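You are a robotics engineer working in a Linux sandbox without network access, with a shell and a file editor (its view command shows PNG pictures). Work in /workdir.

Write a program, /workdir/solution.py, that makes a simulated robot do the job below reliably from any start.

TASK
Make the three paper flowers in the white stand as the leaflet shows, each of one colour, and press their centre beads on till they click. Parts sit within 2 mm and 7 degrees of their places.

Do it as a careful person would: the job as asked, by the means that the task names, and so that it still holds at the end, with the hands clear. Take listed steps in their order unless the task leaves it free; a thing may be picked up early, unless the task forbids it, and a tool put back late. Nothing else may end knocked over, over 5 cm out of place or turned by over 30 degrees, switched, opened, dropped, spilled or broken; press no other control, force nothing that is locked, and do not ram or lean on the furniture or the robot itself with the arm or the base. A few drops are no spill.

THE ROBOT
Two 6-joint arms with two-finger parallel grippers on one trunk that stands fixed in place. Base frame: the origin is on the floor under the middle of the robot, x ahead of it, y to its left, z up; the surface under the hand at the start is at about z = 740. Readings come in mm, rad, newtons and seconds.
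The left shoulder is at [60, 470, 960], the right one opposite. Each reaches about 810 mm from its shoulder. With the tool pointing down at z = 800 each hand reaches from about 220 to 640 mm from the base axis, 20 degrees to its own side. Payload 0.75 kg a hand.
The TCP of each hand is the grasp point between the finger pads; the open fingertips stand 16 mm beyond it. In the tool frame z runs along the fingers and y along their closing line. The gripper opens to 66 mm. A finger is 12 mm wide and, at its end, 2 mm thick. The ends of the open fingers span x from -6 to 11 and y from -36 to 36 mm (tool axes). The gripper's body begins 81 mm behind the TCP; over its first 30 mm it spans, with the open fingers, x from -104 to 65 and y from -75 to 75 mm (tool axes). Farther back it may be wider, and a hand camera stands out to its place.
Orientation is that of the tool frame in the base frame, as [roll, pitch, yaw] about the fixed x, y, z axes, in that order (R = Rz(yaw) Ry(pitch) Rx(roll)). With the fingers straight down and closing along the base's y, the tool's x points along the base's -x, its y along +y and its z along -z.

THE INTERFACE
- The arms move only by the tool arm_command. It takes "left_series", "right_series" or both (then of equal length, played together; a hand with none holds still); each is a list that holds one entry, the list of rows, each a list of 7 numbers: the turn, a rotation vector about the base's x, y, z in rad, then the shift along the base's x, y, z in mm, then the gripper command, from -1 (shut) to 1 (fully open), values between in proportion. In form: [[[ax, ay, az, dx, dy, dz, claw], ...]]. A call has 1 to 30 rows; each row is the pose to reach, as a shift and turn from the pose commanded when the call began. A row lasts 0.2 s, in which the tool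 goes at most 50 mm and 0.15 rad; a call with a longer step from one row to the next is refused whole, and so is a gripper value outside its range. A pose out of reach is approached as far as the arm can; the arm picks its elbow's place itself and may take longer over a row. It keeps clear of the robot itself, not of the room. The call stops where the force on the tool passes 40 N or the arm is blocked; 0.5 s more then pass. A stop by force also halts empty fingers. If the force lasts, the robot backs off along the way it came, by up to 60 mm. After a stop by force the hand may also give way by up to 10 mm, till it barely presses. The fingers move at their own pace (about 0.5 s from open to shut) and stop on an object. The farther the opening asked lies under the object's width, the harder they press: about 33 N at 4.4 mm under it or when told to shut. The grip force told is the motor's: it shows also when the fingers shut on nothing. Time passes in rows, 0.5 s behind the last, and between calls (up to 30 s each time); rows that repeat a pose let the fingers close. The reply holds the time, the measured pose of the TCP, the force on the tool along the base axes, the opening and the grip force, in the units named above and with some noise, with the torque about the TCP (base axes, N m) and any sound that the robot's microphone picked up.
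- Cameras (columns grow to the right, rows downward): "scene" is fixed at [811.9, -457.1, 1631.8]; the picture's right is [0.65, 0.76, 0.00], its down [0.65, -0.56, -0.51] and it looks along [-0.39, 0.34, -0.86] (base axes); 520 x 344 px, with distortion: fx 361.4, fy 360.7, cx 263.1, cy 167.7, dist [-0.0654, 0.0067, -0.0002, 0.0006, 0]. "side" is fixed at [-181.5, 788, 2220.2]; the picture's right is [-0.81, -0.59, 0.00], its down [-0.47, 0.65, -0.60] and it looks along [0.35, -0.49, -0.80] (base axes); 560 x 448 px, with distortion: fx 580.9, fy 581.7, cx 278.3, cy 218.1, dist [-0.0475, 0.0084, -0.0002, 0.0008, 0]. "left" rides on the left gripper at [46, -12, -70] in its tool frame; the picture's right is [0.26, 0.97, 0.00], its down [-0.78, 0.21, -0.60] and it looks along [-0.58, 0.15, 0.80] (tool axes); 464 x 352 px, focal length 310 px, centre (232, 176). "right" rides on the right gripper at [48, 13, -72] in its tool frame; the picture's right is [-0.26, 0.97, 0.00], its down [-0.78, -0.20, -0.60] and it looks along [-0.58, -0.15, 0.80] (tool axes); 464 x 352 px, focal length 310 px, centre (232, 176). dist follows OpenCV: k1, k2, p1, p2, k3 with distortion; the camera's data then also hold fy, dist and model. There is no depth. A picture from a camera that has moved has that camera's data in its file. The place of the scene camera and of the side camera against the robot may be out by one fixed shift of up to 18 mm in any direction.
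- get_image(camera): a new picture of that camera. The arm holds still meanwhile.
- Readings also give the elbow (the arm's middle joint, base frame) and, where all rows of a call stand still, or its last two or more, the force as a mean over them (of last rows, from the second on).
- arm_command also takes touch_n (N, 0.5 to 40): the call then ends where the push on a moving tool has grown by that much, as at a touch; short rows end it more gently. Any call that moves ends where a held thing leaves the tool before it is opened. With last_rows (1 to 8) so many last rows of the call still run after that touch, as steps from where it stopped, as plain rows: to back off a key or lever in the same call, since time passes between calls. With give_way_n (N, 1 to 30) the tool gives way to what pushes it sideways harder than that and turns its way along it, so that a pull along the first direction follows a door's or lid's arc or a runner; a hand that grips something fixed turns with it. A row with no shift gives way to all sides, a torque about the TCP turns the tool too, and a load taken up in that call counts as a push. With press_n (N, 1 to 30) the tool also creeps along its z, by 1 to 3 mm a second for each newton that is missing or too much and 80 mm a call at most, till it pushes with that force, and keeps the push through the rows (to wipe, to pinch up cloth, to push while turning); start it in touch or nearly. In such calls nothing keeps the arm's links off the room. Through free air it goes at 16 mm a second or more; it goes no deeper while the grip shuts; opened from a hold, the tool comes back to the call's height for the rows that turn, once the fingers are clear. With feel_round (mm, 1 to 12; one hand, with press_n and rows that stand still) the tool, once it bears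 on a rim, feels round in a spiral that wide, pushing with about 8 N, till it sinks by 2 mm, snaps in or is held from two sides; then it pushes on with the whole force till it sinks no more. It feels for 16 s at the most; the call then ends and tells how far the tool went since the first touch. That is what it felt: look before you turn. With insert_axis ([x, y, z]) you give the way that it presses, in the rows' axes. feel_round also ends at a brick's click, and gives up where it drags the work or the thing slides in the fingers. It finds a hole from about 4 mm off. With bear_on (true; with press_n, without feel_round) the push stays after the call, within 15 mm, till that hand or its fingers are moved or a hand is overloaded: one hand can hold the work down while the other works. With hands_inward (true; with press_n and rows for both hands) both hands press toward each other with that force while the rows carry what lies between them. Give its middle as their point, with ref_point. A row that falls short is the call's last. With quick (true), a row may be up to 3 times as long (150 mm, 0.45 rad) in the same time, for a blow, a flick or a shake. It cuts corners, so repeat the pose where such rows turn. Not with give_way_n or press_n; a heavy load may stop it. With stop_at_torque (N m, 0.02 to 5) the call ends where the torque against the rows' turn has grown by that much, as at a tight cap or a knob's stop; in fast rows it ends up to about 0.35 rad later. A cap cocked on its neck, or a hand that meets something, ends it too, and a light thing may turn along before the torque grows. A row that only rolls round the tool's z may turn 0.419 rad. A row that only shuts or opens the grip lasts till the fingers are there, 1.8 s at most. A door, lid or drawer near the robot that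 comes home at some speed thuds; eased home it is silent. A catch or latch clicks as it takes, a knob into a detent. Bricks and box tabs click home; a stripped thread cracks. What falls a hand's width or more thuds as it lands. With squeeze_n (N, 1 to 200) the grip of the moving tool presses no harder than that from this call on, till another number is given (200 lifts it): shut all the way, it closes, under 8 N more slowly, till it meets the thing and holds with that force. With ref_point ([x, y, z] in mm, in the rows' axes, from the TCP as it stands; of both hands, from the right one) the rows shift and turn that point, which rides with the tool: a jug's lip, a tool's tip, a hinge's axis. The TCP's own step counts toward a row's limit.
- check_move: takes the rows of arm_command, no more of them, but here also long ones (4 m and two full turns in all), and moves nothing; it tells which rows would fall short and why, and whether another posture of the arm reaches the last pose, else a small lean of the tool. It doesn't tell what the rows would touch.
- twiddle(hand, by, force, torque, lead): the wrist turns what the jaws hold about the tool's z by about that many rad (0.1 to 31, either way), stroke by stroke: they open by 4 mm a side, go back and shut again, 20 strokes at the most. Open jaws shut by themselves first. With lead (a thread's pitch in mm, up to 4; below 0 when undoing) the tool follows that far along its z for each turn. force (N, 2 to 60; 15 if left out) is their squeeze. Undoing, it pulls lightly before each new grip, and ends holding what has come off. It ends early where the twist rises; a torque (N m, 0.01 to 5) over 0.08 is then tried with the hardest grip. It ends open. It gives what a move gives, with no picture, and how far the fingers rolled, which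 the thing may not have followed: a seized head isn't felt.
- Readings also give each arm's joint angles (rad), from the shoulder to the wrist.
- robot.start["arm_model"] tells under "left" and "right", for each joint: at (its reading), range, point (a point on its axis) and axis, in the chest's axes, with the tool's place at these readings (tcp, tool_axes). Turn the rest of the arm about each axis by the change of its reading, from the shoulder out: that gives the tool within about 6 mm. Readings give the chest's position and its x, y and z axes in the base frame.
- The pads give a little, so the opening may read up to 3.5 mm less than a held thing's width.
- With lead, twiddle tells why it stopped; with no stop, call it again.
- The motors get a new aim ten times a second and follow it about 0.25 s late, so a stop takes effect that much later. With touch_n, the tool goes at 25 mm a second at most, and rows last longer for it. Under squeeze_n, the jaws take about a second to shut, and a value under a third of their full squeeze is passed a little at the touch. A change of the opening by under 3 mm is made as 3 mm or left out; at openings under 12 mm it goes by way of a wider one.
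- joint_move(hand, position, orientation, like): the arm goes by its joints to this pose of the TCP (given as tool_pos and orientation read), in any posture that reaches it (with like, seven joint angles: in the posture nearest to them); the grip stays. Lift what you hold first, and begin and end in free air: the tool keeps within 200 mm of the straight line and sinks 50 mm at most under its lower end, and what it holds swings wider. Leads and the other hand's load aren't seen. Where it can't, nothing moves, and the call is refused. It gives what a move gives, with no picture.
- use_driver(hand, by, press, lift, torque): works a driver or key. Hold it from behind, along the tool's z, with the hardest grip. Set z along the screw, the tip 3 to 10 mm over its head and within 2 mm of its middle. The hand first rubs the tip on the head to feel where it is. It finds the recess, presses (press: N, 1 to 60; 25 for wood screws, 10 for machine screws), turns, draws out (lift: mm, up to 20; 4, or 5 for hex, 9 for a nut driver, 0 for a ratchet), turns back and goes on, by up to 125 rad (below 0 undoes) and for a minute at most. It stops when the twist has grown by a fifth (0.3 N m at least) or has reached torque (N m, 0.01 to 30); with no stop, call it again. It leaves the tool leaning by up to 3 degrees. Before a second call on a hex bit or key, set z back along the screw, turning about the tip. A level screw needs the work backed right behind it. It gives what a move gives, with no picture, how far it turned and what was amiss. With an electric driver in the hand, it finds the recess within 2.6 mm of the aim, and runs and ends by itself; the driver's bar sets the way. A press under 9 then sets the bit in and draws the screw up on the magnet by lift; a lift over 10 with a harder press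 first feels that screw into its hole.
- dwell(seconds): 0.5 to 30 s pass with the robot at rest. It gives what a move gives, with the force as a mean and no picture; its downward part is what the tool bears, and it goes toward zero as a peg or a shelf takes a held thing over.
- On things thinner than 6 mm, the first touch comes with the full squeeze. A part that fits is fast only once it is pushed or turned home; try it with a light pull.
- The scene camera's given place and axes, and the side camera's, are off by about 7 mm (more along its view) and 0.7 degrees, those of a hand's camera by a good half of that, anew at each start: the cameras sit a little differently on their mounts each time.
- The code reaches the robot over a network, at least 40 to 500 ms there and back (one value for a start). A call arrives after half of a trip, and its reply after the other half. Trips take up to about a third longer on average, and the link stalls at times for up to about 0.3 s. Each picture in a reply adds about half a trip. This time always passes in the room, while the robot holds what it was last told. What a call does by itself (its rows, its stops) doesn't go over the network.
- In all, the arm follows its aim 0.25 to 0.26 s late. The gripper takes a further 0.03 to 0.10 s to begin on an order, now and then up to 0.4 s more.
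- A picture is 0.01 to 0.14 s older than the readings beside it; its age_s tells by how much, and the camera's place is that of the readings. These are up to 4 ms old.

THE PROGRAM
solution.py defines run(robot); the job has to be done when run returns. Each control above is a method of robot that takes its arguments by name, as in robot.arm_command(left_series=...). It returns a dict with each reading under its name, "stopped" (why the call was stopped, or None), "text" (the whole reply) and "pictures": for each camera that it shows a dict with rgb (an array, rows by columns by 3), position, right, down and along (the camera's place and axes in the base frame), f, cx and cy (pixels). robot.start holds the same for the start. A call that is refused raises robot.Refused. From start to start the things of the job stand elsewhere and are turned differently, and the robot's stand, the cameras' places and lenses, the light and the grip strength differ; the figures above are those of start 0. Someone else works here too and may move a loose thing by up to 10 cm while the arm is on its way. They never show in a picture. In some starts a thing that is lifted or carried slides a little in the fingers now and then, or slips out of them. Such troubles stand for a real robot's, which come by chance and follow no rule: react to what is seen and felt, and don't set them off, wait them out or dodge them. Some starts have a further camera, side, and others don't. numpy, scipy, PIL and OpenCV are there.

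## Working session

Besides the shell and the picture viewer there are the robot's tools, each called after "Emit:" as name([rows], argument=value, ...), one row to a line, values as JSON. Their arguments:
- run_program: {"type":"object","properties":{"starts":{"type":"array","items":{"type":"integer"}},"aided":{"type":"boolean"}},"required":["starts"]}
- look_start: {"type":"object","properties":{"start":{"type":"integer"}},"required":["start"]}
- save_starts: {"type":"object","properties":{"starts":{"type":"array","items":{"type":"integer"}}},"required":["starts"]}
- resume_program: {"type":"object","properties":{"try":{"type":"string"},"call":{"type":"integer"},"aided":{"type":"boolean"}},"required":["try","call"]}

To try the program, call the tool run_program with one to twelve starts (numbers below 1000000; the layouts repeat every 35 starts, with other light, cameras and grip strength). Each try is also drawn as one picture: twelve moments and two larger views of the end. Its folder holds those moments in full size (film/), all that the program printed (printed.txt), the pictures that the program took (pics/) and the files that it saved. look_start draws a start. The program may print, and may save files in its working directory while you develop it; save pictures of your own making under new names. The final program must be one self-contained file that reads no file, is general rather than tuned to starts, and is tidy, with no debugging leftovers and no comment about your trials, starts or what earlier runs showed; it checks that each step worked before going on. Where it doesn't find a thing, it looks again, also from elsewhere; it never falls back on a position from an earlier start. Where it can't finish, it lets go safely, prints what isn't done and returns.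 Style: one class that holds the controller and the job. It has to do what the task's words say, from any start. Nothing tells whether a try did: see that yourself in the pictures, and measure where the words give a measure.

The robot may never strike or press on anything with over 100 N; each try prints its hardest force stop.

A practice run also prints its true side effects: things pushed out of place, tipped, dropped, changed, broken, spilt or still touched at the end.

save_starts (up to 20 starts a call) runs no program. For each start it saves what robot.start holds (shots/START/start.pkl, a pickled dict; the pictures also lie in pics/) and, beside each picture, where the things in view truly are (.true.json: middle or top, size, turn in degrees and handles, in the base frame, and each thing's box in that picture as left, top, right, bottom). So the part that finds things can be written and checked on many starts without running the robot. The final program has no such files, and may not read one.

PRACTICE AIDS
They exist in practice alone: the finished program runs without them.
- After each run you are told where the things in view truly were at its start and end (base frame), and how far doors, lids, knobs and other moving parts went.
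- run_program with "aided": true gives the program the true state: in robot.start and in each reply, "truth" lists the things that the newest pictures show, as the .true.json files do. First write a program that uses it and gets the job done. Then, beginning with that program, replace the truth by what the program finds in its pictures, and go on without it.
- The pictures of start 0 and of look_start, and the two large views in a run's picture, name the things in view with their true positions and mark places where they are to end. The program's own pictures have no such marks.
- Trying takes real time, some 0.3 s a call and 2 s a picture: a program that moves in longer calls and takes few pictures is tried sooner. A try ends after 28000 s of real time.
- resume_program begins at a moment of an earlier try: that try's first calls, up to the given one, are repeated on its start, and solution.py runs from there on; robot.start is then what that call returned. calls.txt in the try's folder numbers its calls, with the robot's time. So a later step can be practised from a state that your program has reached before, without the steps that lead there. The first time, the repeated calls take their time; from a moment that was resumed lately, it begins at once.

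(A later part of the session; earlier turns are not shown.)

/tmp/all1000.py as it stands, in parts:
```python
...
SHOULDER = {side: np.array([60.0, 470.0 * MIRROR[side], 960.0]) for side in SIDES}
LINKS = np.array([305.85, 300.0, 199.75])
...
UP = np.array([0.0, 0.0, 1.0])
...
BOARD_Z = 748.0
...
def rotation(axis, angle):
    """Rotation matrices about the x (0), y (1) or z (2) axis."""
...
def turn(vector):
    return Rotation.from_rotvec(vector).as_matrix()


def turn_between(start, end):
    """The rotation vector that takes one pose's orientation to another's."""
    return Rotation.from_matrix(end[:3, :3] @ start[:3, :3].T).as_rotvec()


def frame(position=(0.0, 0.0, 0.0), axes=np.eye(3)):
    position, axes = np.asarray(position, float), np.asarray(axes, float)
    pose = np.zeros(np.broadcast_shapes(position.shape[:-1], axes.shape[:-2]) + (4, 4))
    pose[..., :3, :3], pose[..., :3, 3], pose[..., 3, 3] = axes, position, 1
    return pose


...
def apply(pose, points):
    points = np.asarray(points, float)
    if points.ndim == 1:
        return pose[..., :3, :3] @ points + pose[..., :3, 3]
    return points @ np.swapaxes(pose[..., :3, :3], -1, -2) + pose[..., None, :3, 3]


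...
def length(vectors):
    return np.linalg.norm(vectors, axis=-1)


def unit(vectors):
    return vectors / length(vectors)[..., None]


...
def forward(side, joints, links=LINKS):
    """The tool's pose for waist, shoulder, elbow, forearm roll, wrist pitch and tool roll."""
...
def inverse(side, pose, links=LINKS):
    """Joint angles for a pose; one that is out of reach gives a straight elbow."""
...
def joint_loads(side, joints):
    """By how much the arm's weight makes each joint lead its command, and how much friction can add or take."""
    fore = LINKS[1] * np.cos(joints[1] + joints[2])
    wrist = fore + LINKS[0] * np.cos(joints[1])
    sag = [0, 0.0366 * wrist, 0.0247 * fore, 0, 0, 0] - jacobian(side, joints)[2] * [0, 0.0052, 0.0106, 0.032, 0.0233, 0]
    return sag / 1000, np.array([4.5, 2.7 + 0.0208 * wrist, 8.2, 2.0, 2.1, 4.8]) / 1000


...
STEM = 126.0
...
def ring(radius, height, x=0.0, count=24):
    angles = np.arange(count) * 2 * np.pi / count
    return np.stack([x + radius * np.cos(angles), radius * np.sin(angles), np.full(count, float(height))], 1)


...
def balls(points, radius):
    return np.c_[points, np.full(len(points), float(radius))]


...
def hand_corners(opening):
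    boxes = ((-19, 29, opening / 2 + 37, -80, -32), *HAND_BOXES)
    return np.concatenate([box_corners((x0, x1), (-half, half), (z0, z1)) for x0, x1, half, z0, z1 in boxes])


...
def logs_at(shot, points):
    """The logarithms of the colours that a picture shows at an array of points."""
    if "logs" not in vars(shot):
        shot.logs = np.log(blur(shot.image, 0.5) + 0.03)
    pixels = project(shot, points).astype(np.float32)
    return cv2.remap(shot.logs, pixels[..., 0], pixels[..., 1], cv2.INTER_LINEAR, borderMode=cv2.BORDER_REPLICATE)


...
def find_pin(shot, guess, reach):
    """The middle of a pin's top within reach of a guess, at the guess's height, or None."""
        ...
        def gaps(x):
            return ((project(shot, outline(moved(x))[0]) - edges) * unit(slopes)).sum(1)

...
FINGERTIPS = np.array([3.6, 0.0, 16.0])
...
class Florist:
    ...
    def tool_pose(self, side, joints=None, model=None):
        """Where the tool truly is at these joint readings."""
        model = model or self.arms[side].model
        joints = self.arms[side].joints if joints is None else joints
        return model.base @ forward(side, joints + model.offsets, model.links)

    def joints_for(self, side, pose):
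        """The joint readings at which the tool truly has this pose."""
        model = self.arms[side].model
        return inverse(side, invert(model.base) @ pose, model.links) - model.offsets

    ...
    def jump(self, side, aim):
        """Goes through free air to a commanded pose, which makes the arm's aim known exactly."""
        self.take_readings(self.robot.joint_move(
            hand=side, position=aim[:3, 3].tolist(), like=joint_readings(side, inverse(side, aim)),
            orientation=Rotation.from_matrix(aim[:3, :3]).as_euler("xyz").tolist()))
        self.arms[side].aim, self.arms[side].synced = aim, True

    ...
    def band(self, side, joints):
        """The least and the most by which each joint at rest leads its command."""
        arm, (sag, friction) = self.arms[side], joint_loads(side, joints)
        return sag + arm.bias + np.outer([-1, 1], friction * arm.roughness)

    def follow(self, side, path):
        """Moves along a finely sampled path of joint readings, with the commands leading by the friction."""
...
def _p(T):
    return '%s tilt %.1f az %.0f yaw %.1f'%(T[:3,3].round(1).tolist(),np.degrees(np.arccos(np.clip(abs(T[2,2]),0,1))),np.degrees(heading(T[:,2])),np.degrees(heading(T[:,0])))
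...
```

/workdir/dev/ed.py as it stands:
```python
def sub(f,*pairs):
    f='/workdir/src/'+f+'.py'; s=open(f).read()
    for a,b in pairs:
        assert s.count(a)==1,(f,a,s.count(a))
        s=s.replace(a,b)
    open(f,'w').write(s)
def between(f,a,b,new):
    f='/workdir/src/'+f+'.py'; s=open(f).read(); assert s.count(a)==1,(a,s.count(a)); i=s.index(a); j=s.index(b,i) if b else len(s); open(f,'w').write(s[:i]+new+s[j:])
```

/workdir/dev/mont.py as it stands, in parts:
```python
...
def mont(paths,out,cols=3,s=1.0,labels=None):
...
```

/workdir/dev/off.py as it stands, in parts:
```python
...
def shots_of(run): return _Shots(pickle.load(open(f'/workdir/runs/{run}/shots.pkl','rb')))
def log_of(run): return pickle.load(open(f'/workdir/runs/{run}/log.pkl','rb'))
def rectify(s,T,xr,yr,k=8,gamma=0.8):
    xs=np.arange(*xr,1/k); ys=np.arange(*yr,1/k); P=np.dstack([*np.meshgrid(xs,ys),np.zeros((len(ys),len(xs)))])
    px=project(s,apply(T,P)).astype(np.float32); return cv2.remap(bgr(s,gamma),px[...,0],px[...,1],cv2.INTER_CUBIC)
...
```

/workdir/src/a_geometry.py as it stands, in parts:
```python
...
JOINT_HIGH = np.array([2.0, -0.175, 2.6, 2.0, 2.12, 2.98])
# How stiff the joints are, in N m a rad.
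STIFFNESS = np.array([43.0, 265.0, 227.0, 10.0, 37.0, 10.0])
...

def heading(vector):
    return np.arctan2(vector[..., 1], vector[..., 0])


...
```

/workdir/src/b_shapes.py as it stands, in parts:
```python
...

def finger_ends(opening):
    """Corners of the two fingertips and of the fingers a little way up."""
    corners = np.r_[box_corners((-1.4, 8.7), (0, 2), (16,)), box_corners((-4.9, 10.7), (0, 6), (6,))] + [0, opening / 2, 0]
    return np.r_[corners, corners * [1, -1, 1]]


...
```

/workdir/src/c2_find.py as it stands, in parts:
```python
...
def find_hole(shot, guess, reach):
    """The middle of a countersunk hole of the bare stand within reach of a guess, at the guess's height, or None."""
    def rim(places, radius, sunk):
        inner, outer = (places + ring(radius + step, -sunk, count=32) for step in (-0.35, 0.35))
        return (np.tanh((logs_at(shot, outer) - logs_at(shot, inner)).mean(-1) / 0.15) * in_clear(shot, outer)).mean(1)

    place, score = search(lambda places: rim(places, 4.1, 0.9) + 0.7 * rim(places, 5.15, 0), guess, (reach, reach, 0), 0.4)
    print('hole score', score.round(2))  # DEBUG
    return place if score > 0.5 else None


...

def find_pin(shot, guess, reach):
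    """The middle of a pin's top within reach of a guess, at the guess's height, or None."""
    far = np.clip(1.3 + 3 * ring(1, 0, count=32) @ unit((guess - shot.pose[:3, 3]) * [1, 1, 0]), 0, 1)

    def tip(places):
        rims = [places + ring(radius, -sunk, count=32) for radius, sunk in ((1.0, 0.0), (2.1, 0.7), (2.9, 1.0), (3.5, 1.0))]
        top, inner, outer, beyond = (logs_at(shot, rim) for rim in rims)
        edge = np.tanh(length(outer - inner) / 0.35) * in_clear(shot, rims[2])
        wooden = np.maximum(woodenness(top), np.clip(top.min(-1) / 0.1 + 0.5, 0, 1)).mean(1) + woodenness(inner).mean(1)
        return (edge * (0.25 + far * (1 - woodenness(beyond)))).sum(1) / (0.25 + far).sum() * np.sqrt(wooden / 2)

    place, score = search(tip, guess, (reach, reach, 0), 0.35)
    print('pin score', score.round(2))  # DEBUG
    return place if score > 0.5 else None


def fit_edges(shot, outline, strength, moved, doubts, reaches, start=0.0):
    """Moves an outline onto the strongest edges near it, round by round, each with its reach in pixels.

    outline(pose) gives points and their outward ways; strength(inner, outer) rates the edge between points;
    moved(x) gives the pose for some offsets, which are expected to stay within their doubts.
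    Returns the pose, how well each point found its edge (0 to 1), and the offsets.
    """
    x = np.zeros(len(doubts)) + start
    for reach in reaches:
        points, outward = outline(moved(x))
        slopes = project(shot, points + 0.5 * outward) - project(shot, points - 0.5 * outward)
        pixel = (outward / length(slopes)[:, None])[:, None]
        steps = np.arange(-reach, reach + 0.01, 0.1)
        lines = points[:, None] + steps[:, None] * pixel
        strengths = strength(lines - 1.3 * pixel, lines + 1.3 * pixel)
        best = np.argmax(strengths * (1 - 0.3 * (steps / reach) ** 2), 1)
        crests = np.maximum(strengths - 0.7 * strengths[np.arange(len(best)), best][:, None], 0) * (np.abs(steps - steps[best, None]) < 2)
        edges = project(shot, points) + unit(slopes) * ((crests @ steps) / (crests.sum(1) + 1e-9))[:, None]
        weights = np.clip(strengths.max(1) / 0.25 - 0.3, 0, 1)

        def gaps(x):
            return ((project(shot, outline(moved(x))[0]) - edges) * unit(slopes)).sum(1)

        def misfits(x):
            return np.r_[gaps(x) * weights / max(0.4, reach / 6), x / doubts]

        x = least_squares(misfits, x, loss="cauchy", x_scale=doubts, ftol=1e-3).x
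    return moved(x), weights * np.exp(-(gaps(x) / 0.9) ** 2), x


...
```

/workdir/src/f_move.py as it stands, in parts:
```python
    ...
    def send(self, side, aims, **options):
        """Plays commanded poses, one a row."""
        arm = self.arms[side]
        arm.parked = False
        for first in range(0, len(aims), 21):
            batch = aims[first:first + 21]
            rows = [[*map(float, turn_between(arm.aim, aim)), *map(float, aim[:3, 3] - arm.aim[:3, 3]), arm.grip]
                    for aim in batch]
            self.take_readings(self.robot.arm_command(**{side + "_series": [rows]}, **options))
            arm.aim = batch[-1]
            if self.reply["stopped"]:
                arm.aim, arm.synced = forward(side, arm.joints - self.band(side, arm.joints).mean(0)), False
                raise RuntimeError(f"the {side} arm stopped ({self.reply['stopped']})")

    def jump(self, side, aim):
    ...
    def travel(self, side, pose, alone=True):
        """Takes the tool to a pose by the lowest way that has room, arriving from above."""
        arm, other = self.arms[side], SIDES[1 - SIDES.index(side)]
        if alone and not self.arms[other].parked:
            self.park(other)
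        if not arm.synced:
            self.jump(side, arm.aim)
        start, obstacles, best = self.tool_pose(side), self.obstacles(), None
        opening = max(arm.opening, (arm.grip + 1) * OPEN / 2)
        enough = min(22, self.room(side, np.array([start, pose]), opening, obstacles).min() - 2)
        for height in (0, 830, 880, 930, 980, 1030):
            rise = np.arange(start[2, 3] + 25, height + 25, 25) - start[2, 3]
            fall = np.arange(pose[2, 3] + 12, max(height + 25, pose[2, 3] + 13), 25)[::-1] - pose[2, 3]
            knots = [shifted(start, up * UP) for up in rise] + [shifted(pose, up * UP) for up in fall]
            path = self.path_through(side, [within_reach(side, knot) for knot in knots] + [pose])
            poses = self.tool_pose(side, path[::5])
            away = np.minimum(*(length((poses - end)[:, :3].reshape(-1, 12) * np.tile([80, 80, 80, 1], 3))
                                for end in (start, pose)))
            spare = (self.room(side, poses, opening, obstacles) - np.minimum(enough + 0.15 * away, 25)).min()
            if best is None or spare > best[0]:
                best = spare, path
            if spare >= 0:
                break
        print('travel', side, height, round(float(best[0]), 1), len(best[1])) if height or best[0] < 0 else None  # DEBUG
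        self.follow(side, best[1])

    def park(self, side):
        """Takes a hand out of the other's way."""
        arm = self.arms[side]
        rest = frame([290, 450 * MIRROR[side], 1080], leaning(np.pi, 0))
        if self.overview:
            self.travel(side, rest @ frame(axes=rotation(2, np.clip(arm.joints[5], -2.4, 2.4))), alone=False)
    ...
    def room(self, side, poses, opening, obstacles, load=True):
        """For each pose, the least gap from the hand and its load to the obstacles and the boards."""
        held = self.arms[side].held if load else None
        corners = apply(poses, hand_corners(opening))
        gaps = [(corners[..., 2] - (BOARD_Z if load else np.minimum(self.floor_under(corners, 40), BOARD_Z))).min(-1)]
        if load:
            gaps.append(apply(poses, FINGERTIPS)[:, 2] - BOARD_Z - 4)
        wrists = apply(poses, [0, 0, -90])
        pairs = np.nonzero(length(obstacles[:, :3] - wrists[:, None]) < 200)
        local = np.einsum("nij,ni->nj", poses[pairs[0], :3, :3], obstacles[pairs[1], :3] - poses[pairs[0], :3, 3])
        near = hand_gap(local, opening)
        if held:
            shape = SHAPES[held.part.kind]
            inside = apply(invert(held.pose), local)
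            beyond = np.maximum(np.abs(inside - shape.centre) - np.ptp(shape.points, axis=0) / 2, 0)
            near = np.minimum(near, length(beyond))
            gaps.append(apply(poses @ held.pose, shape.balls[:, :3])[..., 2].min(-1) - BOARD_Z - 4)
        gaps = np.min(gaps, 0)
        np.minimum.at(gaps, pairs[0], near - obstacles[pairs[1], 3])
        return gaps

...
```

View /workdir/view/a.png

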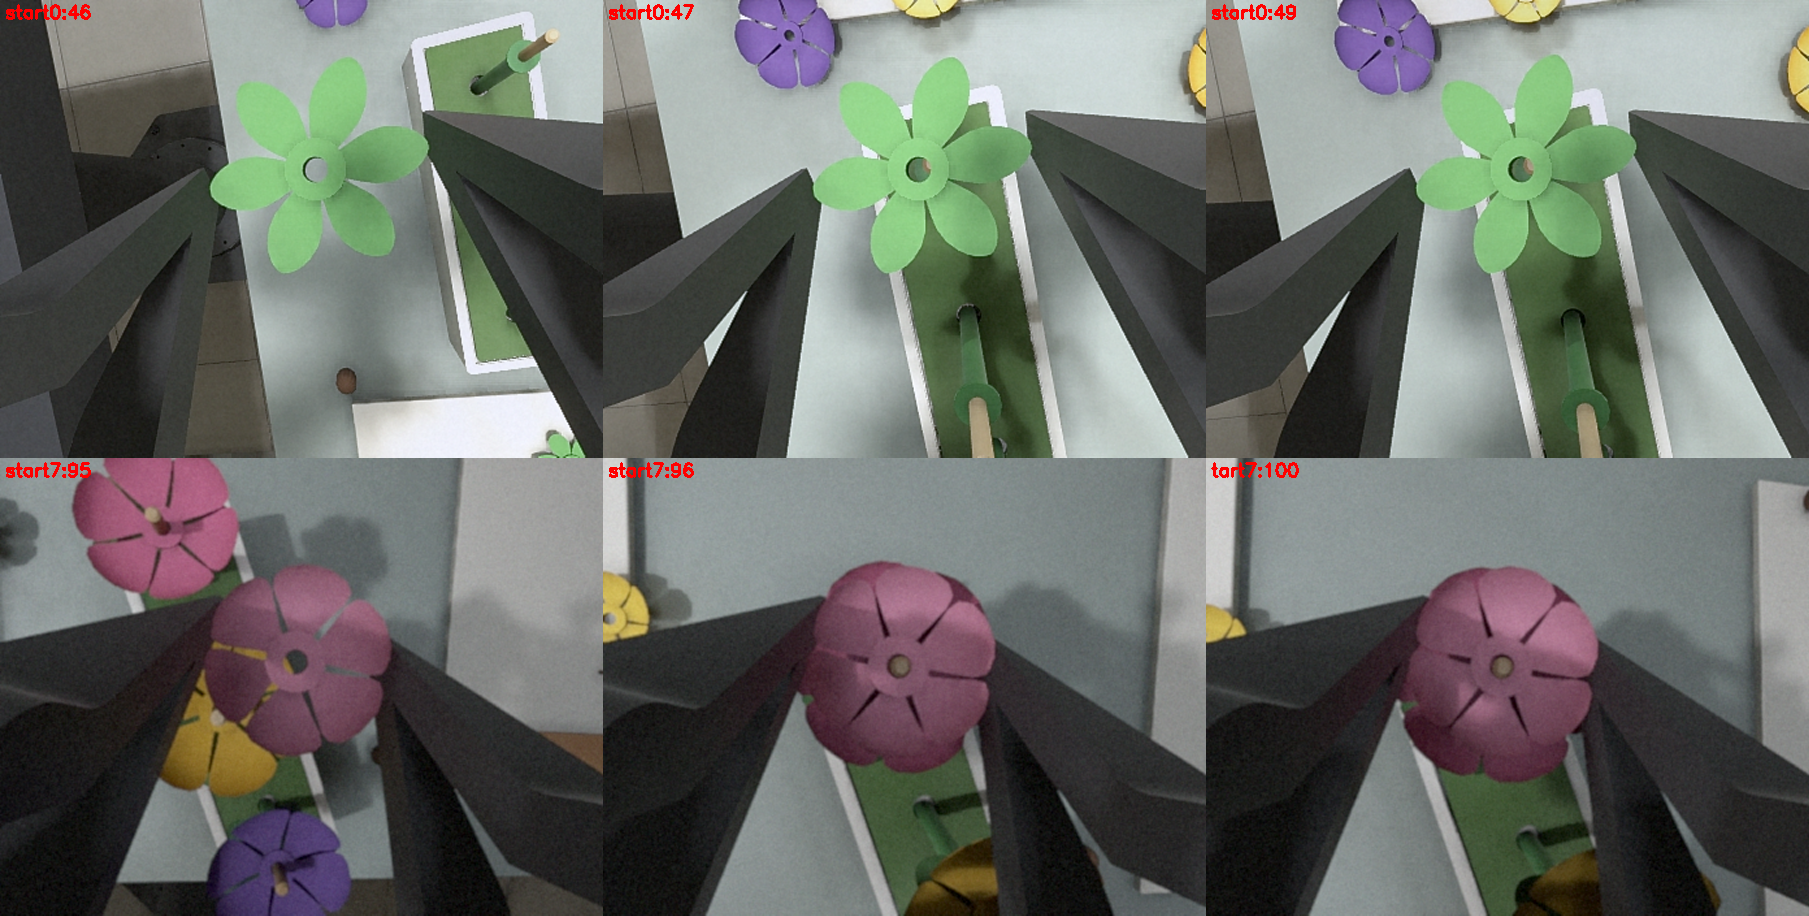

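```bash
cd /workdir && cat dev/ed.py && cp -r src src_old4 && cat > /tmp/e1.py <<'EOF'
exec(open('dev/ed.py').read())
sub('a_geometry',
('''# How stiff the joints are''','''# The upper front edge of the robot's own stand, which it won't bring a hand close to.
BODY_EDGE = np.array([173.0, 0.0, 834.0])
# How stiff the joints are'''),
('''def heading(vector):''','''def in_rows(start, poses):
    """The poses, with more between those that lie too far apart for one row."""
    rows = [start]
    for pose in poses:
        last = rows[-1]
        way, swing = pose[:3, 3] - last[:3, 3], turn_between(last, pose)
        shares = np.linspace(0, 1, int(max(length(way) / 49, length(swing) / 0.149)) + 2)[1:]
        rows += [frame(last[:3, 3] + share * way, turn(share * swing) @ last[:3, :3]) for share in shares]
    return rows[1:]


def heading(vector):'''))
sub('b_shapes',
('''def finger_ends(opening):''','''def body_gap(side, poses, opening):
    """How far the hand keeps from the robot's own stand and from the arm's base, at poses as they are read."""
    corners, angles = apply(poses, hand_corners(opening)), np.linspace(0, np.pi / 2, 7)
    beyond = (corners - BODY_EDGE) @ np.array([np.cos(angles), 0 * angles, np.sin(angles)])
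    edge = beyond.reshape(len(poses), -1, 8, len(angles)).min(2).max(2) - [2, 8, -3, 8, -8]
    return np.minimum(edge.min(1), length(corners[..., :2] - SHOULDER[side][:2]).min(1) - 95)


def arm_balls(side, joints):
    """A hand and its forearm as obstacles."""
    tool = forward(side, joints)
    hand = np.array([(0, 0, 0, 38), (0, 0, -50, 70), (0, 0, -100, 85), (-70, 0, -115, 50), (0, 0, -165, 65)])
    elbow = SHOULDER[side] + rotation(2, joints[0]) @ rotation(1, joints[1])[:, 0] * LINKS[0]
    return np.r_[np.c_[apply(tool, hand[:, :3]), hand[:, 3]], balls(np.linspace(apply(tool, -LINKS[2] * UP), elbow, 6), 60)]


def finger_ends(opening):'''))
sub('f_move',
('''        arm.parked = False
        for first in range(0, len(aims), 21):''','''        arm.parked, aims = False, in_rows(arm.aim, aims)
        for first in range(0, len(aims), 21):'''),
('''            if self.reply["stopped"]:
                arm.aim, arm.synced = forward(side, arm.joints - self.band(side, arm.joints).mean(0)), False
                raise RuntimeError(f"the {side} arm stopped ({self.reply['stopped']})")
''','''            if self.reply["stopped"] or "out of reach" in self.reply["text"]:
                self.guess_aim(side)
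                raise RuntimeError(f"the {side} arm stopped ({self.reply['stopped'] or 'out of reach'})")

    def guess_aim(self, side):
        """Reckons from the readings what the arm has been told, where that is no longer known."""
        arm = self.arms[side]
        arm.aim, arm.synced = forward(side, arm.joints - self.band(side, arm.joints).mean(0)), False
'''),
('''        self.follow(side, best[1])
''','''        self.follow(side, best[1])
        lead = arm.joints - inverse(side, arm.aim)
        if np.abs(lead - np.clip(lead, *self.band(side, arm.joints)))[:3].max() > 0.016:
            print('implausible lead', side, (1000 * lead).round(), (1000 * self.band(side, arm.joints)).round())  # DEBUG
            self.guess_aim(side)
            self.jump(side, arm.aim)
'''),
('''        start, obstacles, best = self.tool_pose(side), self.obstacles(), None
''','''        start, best = self.tool_pose(side), None
        obstacles = np.r_[self.obstacles(), arm_balls(other, self.arms[other].joints)]
'''),
('''        """For each pose, the least gap from the hand and its load to the obstacles and the boards."""''',
'''        """For each pose, the least gap from the hand and its load to the obstacles, the boards and the robot's body."""'''),
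('''        if load:
            gaps.append(apply(poses, FINGERTIPS)[:, 2] - BOARD_Z - 4)
        wrists = apply(poses, [0, 0, -90])
        pairs = np.nonzero(length(obstacles[:, :3] - wrists[:, None]) < 200)
''','''        gaps.append(body_gap(side, forward(side, self.joints_for(side, poses)), opening))
        if load:
            gaps.append(apply(poses, FINGERTIPS)[:, 2] - BOARD_Z - 4)
        wrists = apply(poses, [0, 0, -90])
        pairs = np.nonzero(length(obstacles[:, :3] - wrists[:, None]) < 200 + obstacles[:, 3])
'''))
EOF
python3 /tmp/e1.py && cat > /tmp/t1.py <<'EOF'
exec(open('/workdir/dev/off.py').read())
B,OK,n0=pickle.load(open('/tmp/body.pkl','rb'))
g=np.array([body_gap(s,T[None],w)[0] for s,T,w in B]); print(np.sort(g).round(0))
g=np.array([body_gap(s,T[None],66)[0] for s,T in OK]); print(np.sort(g).round(0)[:40],len(g))
# lead plausibility in free air after travels
for st in (0,2,5,7):
    _,log,notes=log_of('026_start%d'%st); E=[]
    for n in notes:
        if n['force'] is None:
            sag,fr=joint_loads(n['side'],n['j1']); lead=n['j1']-inverse(n['side'],n['aim']); E.append(lead-np.clip(lead,sag-fr,sag+fr))
    print(st,np.percentile(np.abs(E)[:,:3].max(1)*1000,[50,75,90,95,99,100]))
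EOF
python3 /tmp/t1.py
```

```text
def sub(f,*pairs):
    f='/workdir/src/'+f+'.py'; s=open(f).read()
    for a,b in pairs:
        assert s.count(a)==1,(f,a,s.count(a))
        s=s.replace(a,b)
    open(f,'w').write(s)
def between(f,a,b,new):
    f='/workdir/src/'+f+'.py'; s=open(f).read(); assert s.count(a)==1,(a,s.count(a)); i=s.index(a); j=s.index(b,i) if b else len(s); open(f,'w').write(s[:i]+new+s[j:])
[-85. -56. -48. -43. -38. -31. -31. -25. -22. -22. -22. -20. -20. -20. -18. -17. -16. -15. -15. -15. -15. -14. -14. -14. -13. -12. -12. -12. -12. -11. -11. -11. -11. -11. -11. -10. -10. -10. -10. -10. -10. -10. -10.
 -10. -10. -10.  -9.  -9.  -9.  -9.  -9.  -9.  -8.  -8.  -8.  -8.  -8.  -8.  -8.  -7.  -7.  -7.  -7.  -7.  -7.  -7.  -6.  -6.  -6.  -6.  -6.  -6.  -6.  -6.  -6.  -6.  -5.  -5.  -5.  -5.  -5.  -5.  -5.  -5.  -4.  -4.
  -4.  -4.  -4.  -3.  -3.  -3.  -3.  -3.  -3.  -3.  -3.  -3.  -2.  -2.  -2.  -2.  -2.  -2.  -2.  -1.  -1.  -1.   1.   1.   5.   6.   7.   8.   9.  12.  14.  18.  19.  23.  24.  24.  24.  31.  31.  33.  34.  34.  35.
  36.  42.  44.  45.  46.  46.]
[-86. -73. -71. -71. -69. -68. -67. -66. -63. -63. -62. -60. -59. -59. -58. -56. -53. -52. -52. -52. -51. -50. -49. -48. -47. -46. -45. -44. -42. -41. -41. -39. -38. -38. -38. -37. -36. -35. -35. -34.] 3166
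0 [32.39 84.51 88.6  90.52 92.25 93.69]
2 [31.09 35.3  37.91 38.87 40.87 42.79]
5 [ 1.41  4.74  7.66  9.07 11.31 13.64]
7 [ 1.41  3.46  6.21  8.89 13.88 22.37]
```

```bash
cd /workdir && cat > /tmp/t1.py <<'EOF'
exec(open('/workdir/dev/off.py').read())
B,OK,n0=pickle.load(open('/tmp/body.pkl','rb'))
for s,T,w in B:
    g=body_gap(s,T[None],w)[0]
    if g>2: print(round(g),s[0],_p(T),inverse(s,T),length(apply(T,[0,0,-200])[:2]-SHOULDER[s][:2]).round())
print()
L=sorted([(body_gap(s,T[None],66)[0],i) for i,(s,T) in enumerate(OK)])
for g,i in L[:200:8]:
    s,T=OK[i]; c=apply(T,hand_corners(66)); k=np.argmin(length(c[:,:2]-SHOULDER[s][:2])); print(round(g),s[0],_p(T),inverse(s,T),c[k].round())
EOF
python3 /tmp/t1.py
```

```text
44 r [191.0, -117.3, 850.0] tilt 36.7 az -170 yaw -170.1 [ 0.98 -0.83  1.46  0.45  1.43  0.63] 448.0
7 r [200.0, -221.9, 800.0] tilt 27.4 az -171 yaw -171.2 [ 0.85 -0.99  1.91  0.35  1.06  0.46] 350.0
34 r [184.0, 16.4, 850.0] tilt 19.8 az 2 yaw -177.9 [ 1.45 -0.77  1.24 -0.39  1.08  1.6 ] 487.0
24 r [205.0, -191.4, 770.0] tilt 59.7 az 165 yaw 164.6 [ 0.64 -0.62  1.7   0.77  1.37  0.38] 389.0
14 r [212.0, -387.2, 800.0] tilt 56.6 az -150 yaw -150.5 [ 0.51 -0.81  1.94 -0.01  1.43 -0.  ] 340.0
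45 r [195.0, -213.9, 850.0] tilt 2.7 az 168 yaw 168.0 [ 1.05 -1.32  2.08  0.06  0.82  1.22] 292.0
24 r [213.0, 89.7, 850.0] tilt 34.2 az 76 yaw -103.9 [ 1.3  -0.79  1.36  0.04  0.41 -0.06] 468.0
35 r [211.0, -107.0, 850.0] tilt 18.2 az 57 yaw -123.2 [ 1.21 -1.19  1.94 -0.14  0.51  0.33] 332.0
8 r [214.0, -406.8, 850.0] tilt 29.6 az -88 yaw 91.8 [ 0.82 -1.44  2.36 -0.41  1.07  2.64] 221.0
46 r [215.0, -194.7, 850.0] tilt 0.0 az 74 yaw -105.7 [ 1.06 -1.26  2.    0.    0.83 -0.24] 316.0
31 r [213.0, -216.6, 850.0] tilt 25.0 az -67 yaw 113.1 [ 1.22 -1.12  1.87 -0.32  1.17  2.57] 352.0
42 r [209.0, -216.1, 850.0] tilt 10.3 az -138 yaw -137.9 [ 1.01 -1.22  1.95  0.06  1.01  0.24] 329.0
9 r [215.0, -343.5, 800.0] tilt 62.5 az 141 yaw 140.8 [ 0.05 -0.81  2.1   0.66  1.3   0.19] 293.0
23 r [212.0, -315.2, 850.0] tilt 45.1 az -113 yaw -113.3 [ 0.94 -1.02  1.89 -0.16  1.47 -0.14] 353.0
12 r [203.0, -416.1, 850.0] tilt 61.9 az -124 yaw -123.8 [ 0.69 -0.96  2.05 -0.25  1.54 -0.13] 314.0
46 r [189.0, -270.4, 850.0] tilt 8.8 az -178 yaw -178.0 [ 0.9  -1.42  2.21  0.15  0.88  0.76] 256.0
18 r [214.0, -301.3, 850.0] tilt 31.2 az 93 yaw 93.1 [ 0.39 -1.57  2.53  0.94  0.65  1.13] 172.0
31 r [193.0, -68.4, 850.0] tilt 24.0 az 20 yaw -160.3 [ 1.42 -1.06  1.76 -0.56  0.74  1.47] 378.0
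5 r [196.0, -382.1, 850.0] tilt 12.4 az 166 yaw 166.5 [ 0.41 -1.6   2.43  0.16  0.92  0.54] 194.0
24 l [215.0, 195.6, 850.0] tilt 34.8 az -90 yaw 90.1 [-0.8  -1.4   2.37 -1.26  0.43  1.91] 223.0
36 l [205.0, 150.1, 850.0] tilt 26.5 az 139 yaw 139.3 [-1.06 -0.91  1.52 -0.16  1.4  -0.29] 434.0
19 l [195.0, 425.3, 850.0] tilt 56.3 az 144 yaw 144.0 [-0.49 -1.03  2.09  0.12  1.49  0.07] 305.0
33 l [203.0, 336.6, 850.0] tilt 6.3 az 153 yaw 153.5 [-0.72 -1.54  2.35 -0.04  0.87 -0.23] 217.0
34 l [206.0, 314.6, 850.0] tilt 28.5 az 138 yaw 137.7 [-0.79 -1.22  2.05 -0.03  1.24 -0.04] 309.0
6 l [202.0, 306.6, 800.0] tilt 29.0 az 166 yaw 166.0 [-0.67 -1.08  2.1  -0.24  1.03 -0.25] 301.0

-86 l [180.0, 415.9, 1000.0] tilt 45.5 az 8 yaw -172.3 [-1.85 -2.38  2.48  0.73  1.79 -1.94] [  66.  476. 1058.]
-63 l [270.0, 415.9, 1000.0] tilt 45.5 az 8 yaw -172.3 [-0.82 -2.26  2.45  0.76  1.   -1.25] [  59.  438. 1140.]
-53 r [180.0, -449.0, 1000.0] tilt 45.5 az 84 yaw 83.5 [-0.86 -1.99  2.33  0.57  1.8   0.79] [ 102. -474. 1077.]
-47 r [180.0, -439.3, 1000.0] tilt 31.6 az 95 yaw 94.6 [-0.52 -2.07  2.27  0.45  1.7   0.95] [ 106. -459. 1083.]
-38 r [165.0, -351.2, 900.0] tilt 27.3 az -7 yaw 172.6 [ 1.46 -1.97  2.55 -0.55  1.07  1.88] [  75. -415.  988.]
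-34 l [225.0, 386.6, 900.0] tilt 19.1 az 7 yaw -172.9 [-0.74 -1.99  2.51  0.34  0.85 -1.06] [  97.  421. 1117.]
-28 r [240.0, -441.4, 850.0] tilt 3.3 az 16 yaw 16.3 [ 0.15 -1.7   2.49  0.01  0.72  3.  ] [ 123. -448.  986.]
-23 r [210.0, -449.0, 1000.0] tilt 45.5 az 84 yaw 83.5 [-0.73 -1.9   2.27  0.63  1.7   0.87] [ 132. -474. 1077.]
-21 l [270.0, 315.9, 770.0] tilt 34.1 az 33 yaw -146.9 [-1.08 -1.03  2.31  1.1   0.68 -2.66] [153. 329. 847.]
-18 r [210.0, -439.3, 1000.0] tilt 31.6 az 95 yaw 94.6 [-0.43 -1.96  2.21  0.47  1.61  1.01] [ 136. -459. 1083.]
-14 r [210.0, -351.2, 900.0] tilt 27.3 az -7 yaw 172.6 [ 1.15 -1.92  2.52 -0.59  0.91  1.63] [ 120. -415.  988.]
-12 r [270.0, -362.1, 770.0] tilt 31.1 az -63 yaw 117.2 [ 0.89 -1.04  2.26 -0.77  0.74  2.66] [ 197. -385.  853.]
-10 r [270.0, -380.0, 760.0] tilt 48.0 az 75 yaw 75.5 [-0.3  -0.87  2.49  1.57  0.84 -0.08] [ 171. -465.  813.]
-8 r [210.0, -451.7, 1000.0] tilt 11.2 az 146 yaw 145.6 [-0.02 -1.95  2.11  0.11  1.57  0.57] [ 144. -450. 1072.]
-8 r [255.0, -345.4, 900.0] tilt 40.6 az 69 yaw -111.1 [ 0.02 -1.8   2.56  1.01  0.79 -1.91] [ 139. -508. 1057.]
-7 r [210.0, -445.8, 850.0] tilt 45.2 az 116 yaw 115.7 [-0.46 -1.28  2.34  0.49  1.22  0.33] [ 148. -478.  893.]
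-6 l [255.0, 125.7, 760.0] tilt 3.0 az -71 yaw -71.0 [-1.05 -0.87  1.76 -0.02  0.62 -2.94] [194. 225. 896.]
-5 r [300.0, -279.0, 770.0] tilt 56.6 az -58 yaw -58.0 [ 1.14 -0.68  1.81 -0.82  1.26 -0.38] [ 235. -307.  812.]
-4 l [240.0, 276.9, 800.0] tilt 23.9 az -0 yaw 179.9 [-1.1  -1.28  2.41  1.01  0.44 -2.02] [ 100.  327. 1006.]
-3 r [270.0, -355.4, 760.0] tilt 28.0 az -77 yaw 103.4 [ 0.83 -0.99  2.18 -0.6   0.76  2.68] [ 195. -365.  844.]
-2 r [240.0, -93.3, 770.0] tilt 0.2 az -140 yaw -140.1 [ 1.12 -0.82  1.62  0.    0.78  0.43] [ 211. -164.  830.]
-1 r [240.0, -180.3, 760.0] tilt 10.4 az -134 yaw -133.7 [ 1.   -0.88  1.8   0.05  0.83  0.15] [ 227. -246.  831.]
-1 r [255.0, -45.6, 760.0] tilt 0.9 az 89 yaw 89.4 [ 1.14 -0.69  1.4   0.01  0.85  2.71] [ 228. -154.  900.]
1 r [210.0, -181.5, 770.0] tilt 39.9 az 152 yaw 151.9 [ 0.71 -0.84  1.91  0.81  0.97  0.57] [ 197. -260.  850.]
2 r [255.0, 32.7, 760.0] tilt 1.4 az -38 yaw 142.1 [ 1.21 -0.46  0.94 -0.03  1.1   1.88] [233. -45. 839.]
```

```bash
cd /workdir && cat > /tmp/e1.py <<'EOF'
exec(open('dev/ed.py').read())
between('b_shapes','def body_gap','def arm_balls','''def body_gap(side, poses, opening):
    """How far the hand keeps from the robot's own stand and from the arm's base, at poses as they are read."""
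    corners, angles = apply(poses, np.r_[finger_ends(opening), hand_corners(opening)]), np.linspace(0, np.pi / 2, 7)
    beyond = (corners - BODY_EDGE) @ np.array([np.cos(angles), 0 * angles, np.sin(angles)])
    edge = beyond.reshape(len(poses), -1, 8, len(angles)).min(2).max(2) - [14, 14, 2, 8, -3, 8, -8]
    offsets = corners - SHOULDER[side] + 60 * UP
    offsets[..., 2] = np.maximum(offsets[..., 2], 0)
    return np.minimum(edge.min(1), length(offsets).min(1) - 95)


''')
EOF
python3 /tmp/e1.py; python3 /tmp/t1.py | awk 'NR<25'
```

```text
7 l [182.0, 415.9, 1000.0] tilt 45.5 az 8 yaw -172.3 [-1.83 -2.39  2.49  0.74  1.77 -1.92] 76.0

-31 r [270.0, -89.5, 800.0] tilt 49.8 az -27 yaw 153.3 [ 1.41 -0.64  1.44 -0.87  1.26  2.36] [ 202. -139.  875.]
-18 l [165.0, 349.1, 900.0] tilt 23.1 az -84 yaw 95.9 [-0.42 -2.13  2.6  -0.44  0.94  1.28] [ 101.  481. 1108.]
-13 r [210.0, 89.7, 850.0] tilt 34.2 az 76 yaw -103.9 [ 1.3  -0.79  1.36  0.03  0.4  -0.05] [ 119.  -68. 1027.]
-11 r [270.0, -3.1, 770.0] tilt 27.0 az 57 yaw -123.0 [ 1.18 -0.76  1.6  -0.31  0.28  0.46] [ 230. -157.  968.]
-10 r [210.0, -445.8, 850.0] tilt 45.2 az 116 yaw 115.7 [-0.46 -1.28  2.34  0.49  1.22  0.33] [ 148. -478.  893.]
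-9 r [375.0, -94.3, 770.0] tilt 63.5 az -16 yaw -15.6 [ 1.25 -0.48  1.43 -1.33  1.17 -0.69] [ 242. -135.  793.]
-8 r [240.0, 32.7, 760.0] tilt 1.4 az -38 yaw 142.1 [ 1.24 -0.48  0.97 -0.03  1.09  1.91] [218. -45. 839.]
-7 r [180.0, -376.0, 900.0] tilt 4.3 az 136 yaw 135.6 [ 0.57 -1.93  2.44  0.08  1.07  1.3 ] [ 111. -413. 1017.]
-6 r [255.0, -55.9, 760.0] tilt 3.6 az 48 yaw -131.7 [ 1.14 -0.73  1.49 -0.03  0.76  0.32] [ 232. -136.  870.]
-5 r [255.0, -441.4, 850.0] tilt 3.3 az 16 yaw 16.3 [ 0.14 -1.65  2.45  0.01  0.71  2.98] [ 138. -448.  986.]
-4 r [210.0, -191.4, 770.0] tilt 59.7 az 165 yaw 164.6 [ 0.63 -0.61  1.69  0.76  1.38  0.39] [ 204. -262.  811.]
-3 r [240.0, -385.3, 800.0] tilt 3.0 az 133 yaw 132.6 [ 0.39 -1.39  2.45  0.1   0.53  1.13] [ 166. -416.  880.]
-3 r [255.0, -176.3, 770.0] tilt 33.0 az -89 yaw 91.1 [ 1.12 -0.68  1.48 -0.26  1.3   2.81] [ 230. -218.  902.]
-2 r [195.0, -432.2, 900.0] tilt 8.7 az -124 yaw -124.4 [ 0.39 -1.88  2.42 -0.09  1.16 -0.54] [ 132. -460.  970.]
-1 r [255.0, -329.3, 760.0] tilt 18.7 az 93 yaw 93.3 [ 0.37 -1.14  2.42  1.06  0.36  0.87] [ 184. -401.  859.]
0 r [270.0, -337.3, 770.0] tilt 39.1 az 81 yaw -98.7 [ 0.04 -1.03  2.49  1.62  0.67 -2.96] [ 181. -422.  839.]
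1 r [255.0, -326.7, 800.0] tilt 31.3 az 81 yaw -98.6 [ 0.22 -1.29  2.52  1.36  0.52 -2.47] [ 181. -483.  986.]
2 r [225.0, -343.5, 800.0] tilt 62.5 az 141 yaw 140.8 [ 0.05 -0.8   2.07  0.66  1.32  0.21] [ 192. -407.  841.]
3 r [225.0, -124.3, 800.0] tilt 22.8 az -142 yaw -141.9 [ 1.05 -0.77  1.45  0.15  1.27  0.31] [ 216. -177.  882.]
3 r [285.0, -3.1, 770.0] tilt 27.0 az 57 yaw -123.0 [ 1.15 -0.75  1.57 -0.25  0.29  0.37] [ 245. -157.  968.]
4 r [270.0, -346.1, 760.0] tilt 61.1 az -85 yaw -84.9 [ 0.99 -0.62  1.83 -0.59  1.36 -0.23] [ 199. -338.  801.]
5 r [165.0, -345.7, 900.0] tilt 54.2 az 140 yaw 139.8 [ 0.09 -1.39  2.34  0.62  1.43  0.43] [ 127. -405.  942.]
```

```bash
cd /workdir && cat > dev/p1.py <<'EOF'
"""collects all pin sightings of a run: (run, pic, guess, reach, result)"""
exec(open('/workdir/dev/off.py').read())
import re,io,contextlib
out=[]
for run in sys.argv[1].split():
    S=shots_of(run); tr=open(f'runs/{run}/trace.txt').read().split('\n'); marks=pickle.load(open(f'runs/{run}/marks.pkl','rb')); cur=None
    for k,l in enumerate(tr):
        m=re.match(r'== call (\d+) t \d+ (\w+) (\w+)',l)
        if m: cur=(int(m[1]),m[2],m[3])
        m=re.match(r'   pic (\d+) call \d+ \w+ (\w+)',l)
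        if m: pic=int(m[1]); by=m[2]
        m=re.match(r'pin score ([\d.]+)',l)
        if m and cur and by in('peek','went_in'):
            d=pickle.loads(marks[cur[0]]); fl=[f for f in d['flowers'] if f.colour==cur[2]][0]
            top=apply(d['stand'].pose,[fl.x,0,STEM-fl.depth])+fl.lean
            out.append(Record(run=run,pic=pic,by=by,kind=cur[1],colour=cur[2],guess=top,score=float(m[1])))
pickle.dump(out,open('/tmp/pins.pkl','wb')); print(len(out))
for by in('peek','went_in'):
    print(by,np.sort([o.score for o in out if o.by==by]))
EOF
python3 dev/p1.py "026_start0 026_start3 026_start5 026_start6 026_start7 026_start9 026_start10 026_start12 026_start26" && cat > dev/p2.py <<'EOF'
exec(open('/workdir/dev/off.py').read())
import io,contextlib
L=[o for o in pickle.load(open('/tmp/pins.pkl','rb')) if o.by=='peek']; L=L[int(sys.argv[1]):int(sys.argv[2])]; out=[];lab=[];C={}
for o in L:
    if o.run not in C: C={o.run:shots_of(o.run)}
    s=C[o.run][o.pic]
    with contextlib.redirect_stdout(io.StringIO()) as f: p=find_pin(s,o.guess,8)
    im=rectify(s,frame(o.guess),(-14,14),(-14,14),6)
    if p is not None: cv2.circle(im,tuple(np.round(((p-o.guess)[:2]+14)*6).astype(int)),15,(0,0,255),1)
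    way=o.guess-s.pose[:3,3]
    out.append(im); lab.append('%s:%d %s %.0f'%(o.run[9:],o.pic,f.getvalue().split()[-1],np.degrees(np.arctan2(length(way[:2]),-way[2]))))
mont(out,'view/a.png',11,1,lab)
EOF
python3 dev/p2.py 0 88
```

```text
166
peek [0.4  0.43 0.43 0.43 0.43 0.44 0.44 0.45 0.45 0.46 0.47 0.47 0.48 0.48 0.48 0.49 0.49 0.5  0.51 0.53 0.56 0.56 0.57 0.57 0.57 0.58 0.58 0.59 0.6  0.6  0.61 0.61 0.61 0.61 0.61 0.61 0.61 0.62 0.62 0.62 0.63 0.63 0.64
 0.64 0.64 0.65 0.66 0.66 0.66 0.66 0.69 0.69 0.7  0.7  0.7  0.71 0.71 0.72 0.72 0.73 0.73 0.74 0.75 0.75 0.75 0.77 0.78 0.78 0.79 0.8  0.81 0.81 0.82 0.83 0.83 0.85 0.86 0.87 0.88 0.89 0.9  0.92]
went_in [0.   0.24 0.55 0.56 0.56 0.57 0.58 0.59 0.59 0.6  0.61 0.61 0.62 0.62 0.63 0.63 0.63 0.64 0.65 0.65 0.65 0.66 0.66 0.66 0.66 0.67 0.68 0.68 0.68 0.69 0.69 0.69 0.7  0.7  0.7  0.7  0.7  0.71 0.72 0.73 0.73 0.75 0.77
 0.77 0.78 0.79 0.79 0.79 0.79 0.8  0.8  0.81 0.81 0.82 0.82 0.82 0.82 0.83 0.83 0.83 0.84 0.84 0.84 0.85 0.86 0.86 0.87 0.87 0.88 0.89 0.89 0.89 0.89 0.9  0.9  0.92 0.92 0.92 0.93 0.93 0.95 0.95 0.95 0.98]
```

View /workdir/view/a.png

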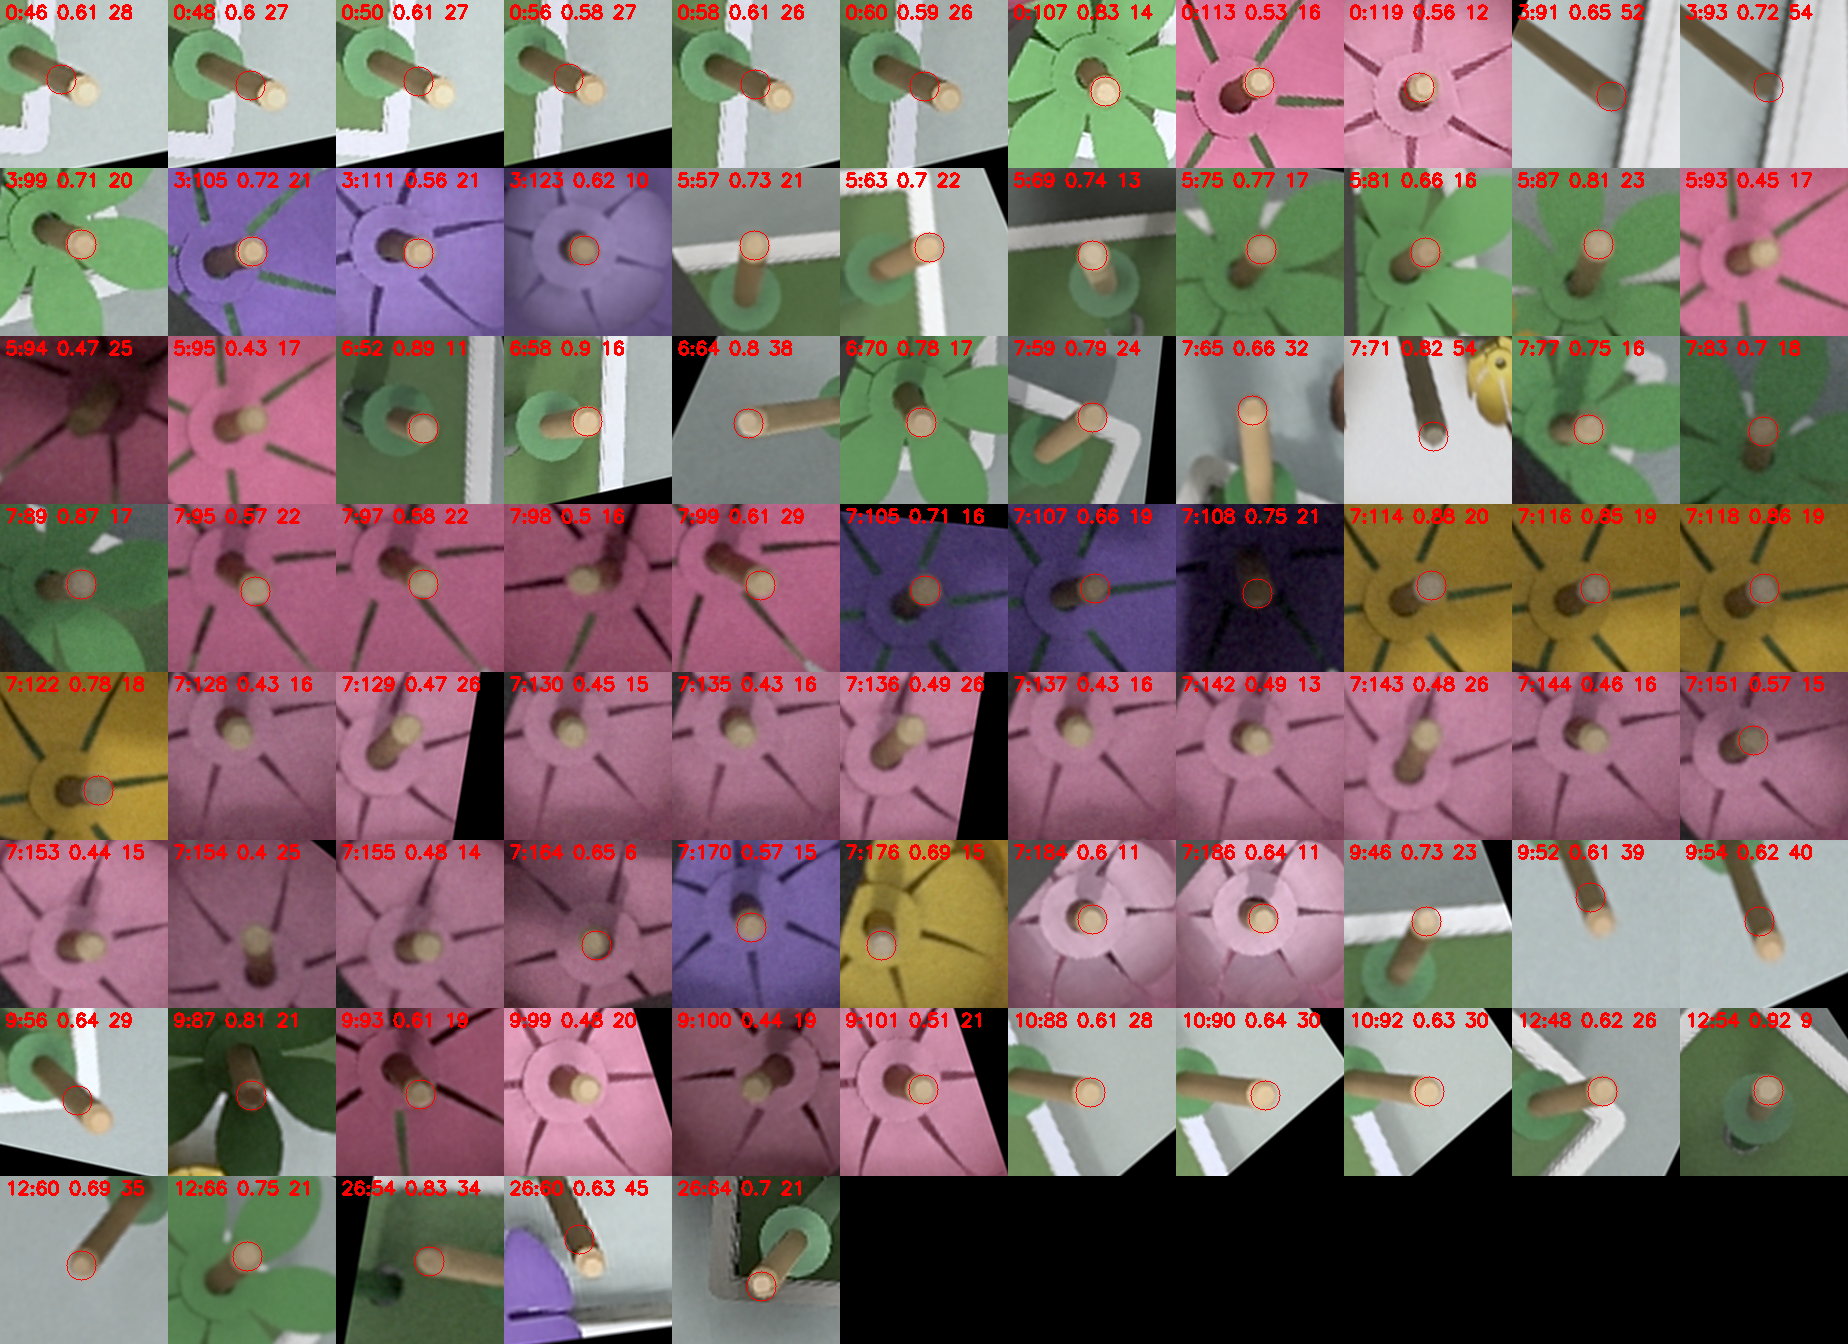

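```bash
cd /workdir && cat > dev/p3.py <<'EOF'
"""saves small crops for pin tests, with a reference place"""
exec(open('/workdir/dev/off.py').read())
import io,contextlib
L=pickle.load(open('/tmp/pins.pkl','rb')); C={}; out=[]
wrong={('0',i) for i in (46,48,50,56,58,60)}|{('9',52),('9',54),('9',56),('26',60)}
src=_s[_s.index('def find_pin'):_s.index('def fit_edges')].replace('place if score > 0.5 else None','place').replace('def find_pin','def fp'); exec(src)
for o in L:
    if o.by!='peek': continue
    if o.run not in C: C={o.run:shots_of(o.run)}
    s=C[o.run][o.pic]
    with contextlib.redirect_stdout(io.StringIO()) as f:
        p=fp(s,o.guess,8)
        if (o.run[9:],o.pic) in wrong: p=fp(s,p+4.3*unit((p-s.pose[:3,3])*[1,1,0]),1.0)
    o.ref=p; s.image=s.image.astype(np.float16); del s.logs; o.shot=s; out.append(o)
pickle.dump(out,open('/workdir/states/pins.pkl','wb'))
EOF
python3 dev/p3.py && cat > /tmp/t2.py <<'EOF'
exec(open('/workdir/dev/off.py').read())
L=pickle.load(open('/workdir/states/pins.pkl','rb'))
im=np.full((1000,1000,3),255,np.uint8)
def P(c): return (int(500+c[0]*400),int(300-c[1]*400))
cv2.line(im,P((-1,0)),P((1.2,0)),0,1); cv2.line(im,P((0,-1.7)),P((0,.7)),0,1)
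for t in np.arange(-1.5,1.1,.25): cv2.circle(im,P((t,0)),2,0,-1); cv2.circle(im,P((0,t)),2,0,-1)
for o in L:
    s=o.shot; s.image=s.image.astype(np.float32); far=unit((o.ref-s.pose[:3,3])*[1,1,0])
    def ch(pts):
        l=logs_at(s,pts[None])[0]; return np.c_[l[:,0]-l[:,1],l[:,2]-l[:,1]]
    for c in ch(o.ref+ring(1.2,0,count=6)): cv2.circle(im,P(c),2,(0,0,255),-1)
    for c in ch(o.ref+np.array([[0,0,-k] for k in (3,5,7)])-2.2*far): cv2.circle(im,P(c),2,(0,140,255),-1)
    r=ring(4.2,0,count=12); 
    for c in ch(o.ref+r[r@far>0]): cv2.circle(im,P(c),2,(255,0,0),-1)
cv2.imwrite('view/a.png',im)
EOF
python3 /tmp/t2.py
```

```text
(no output)
```

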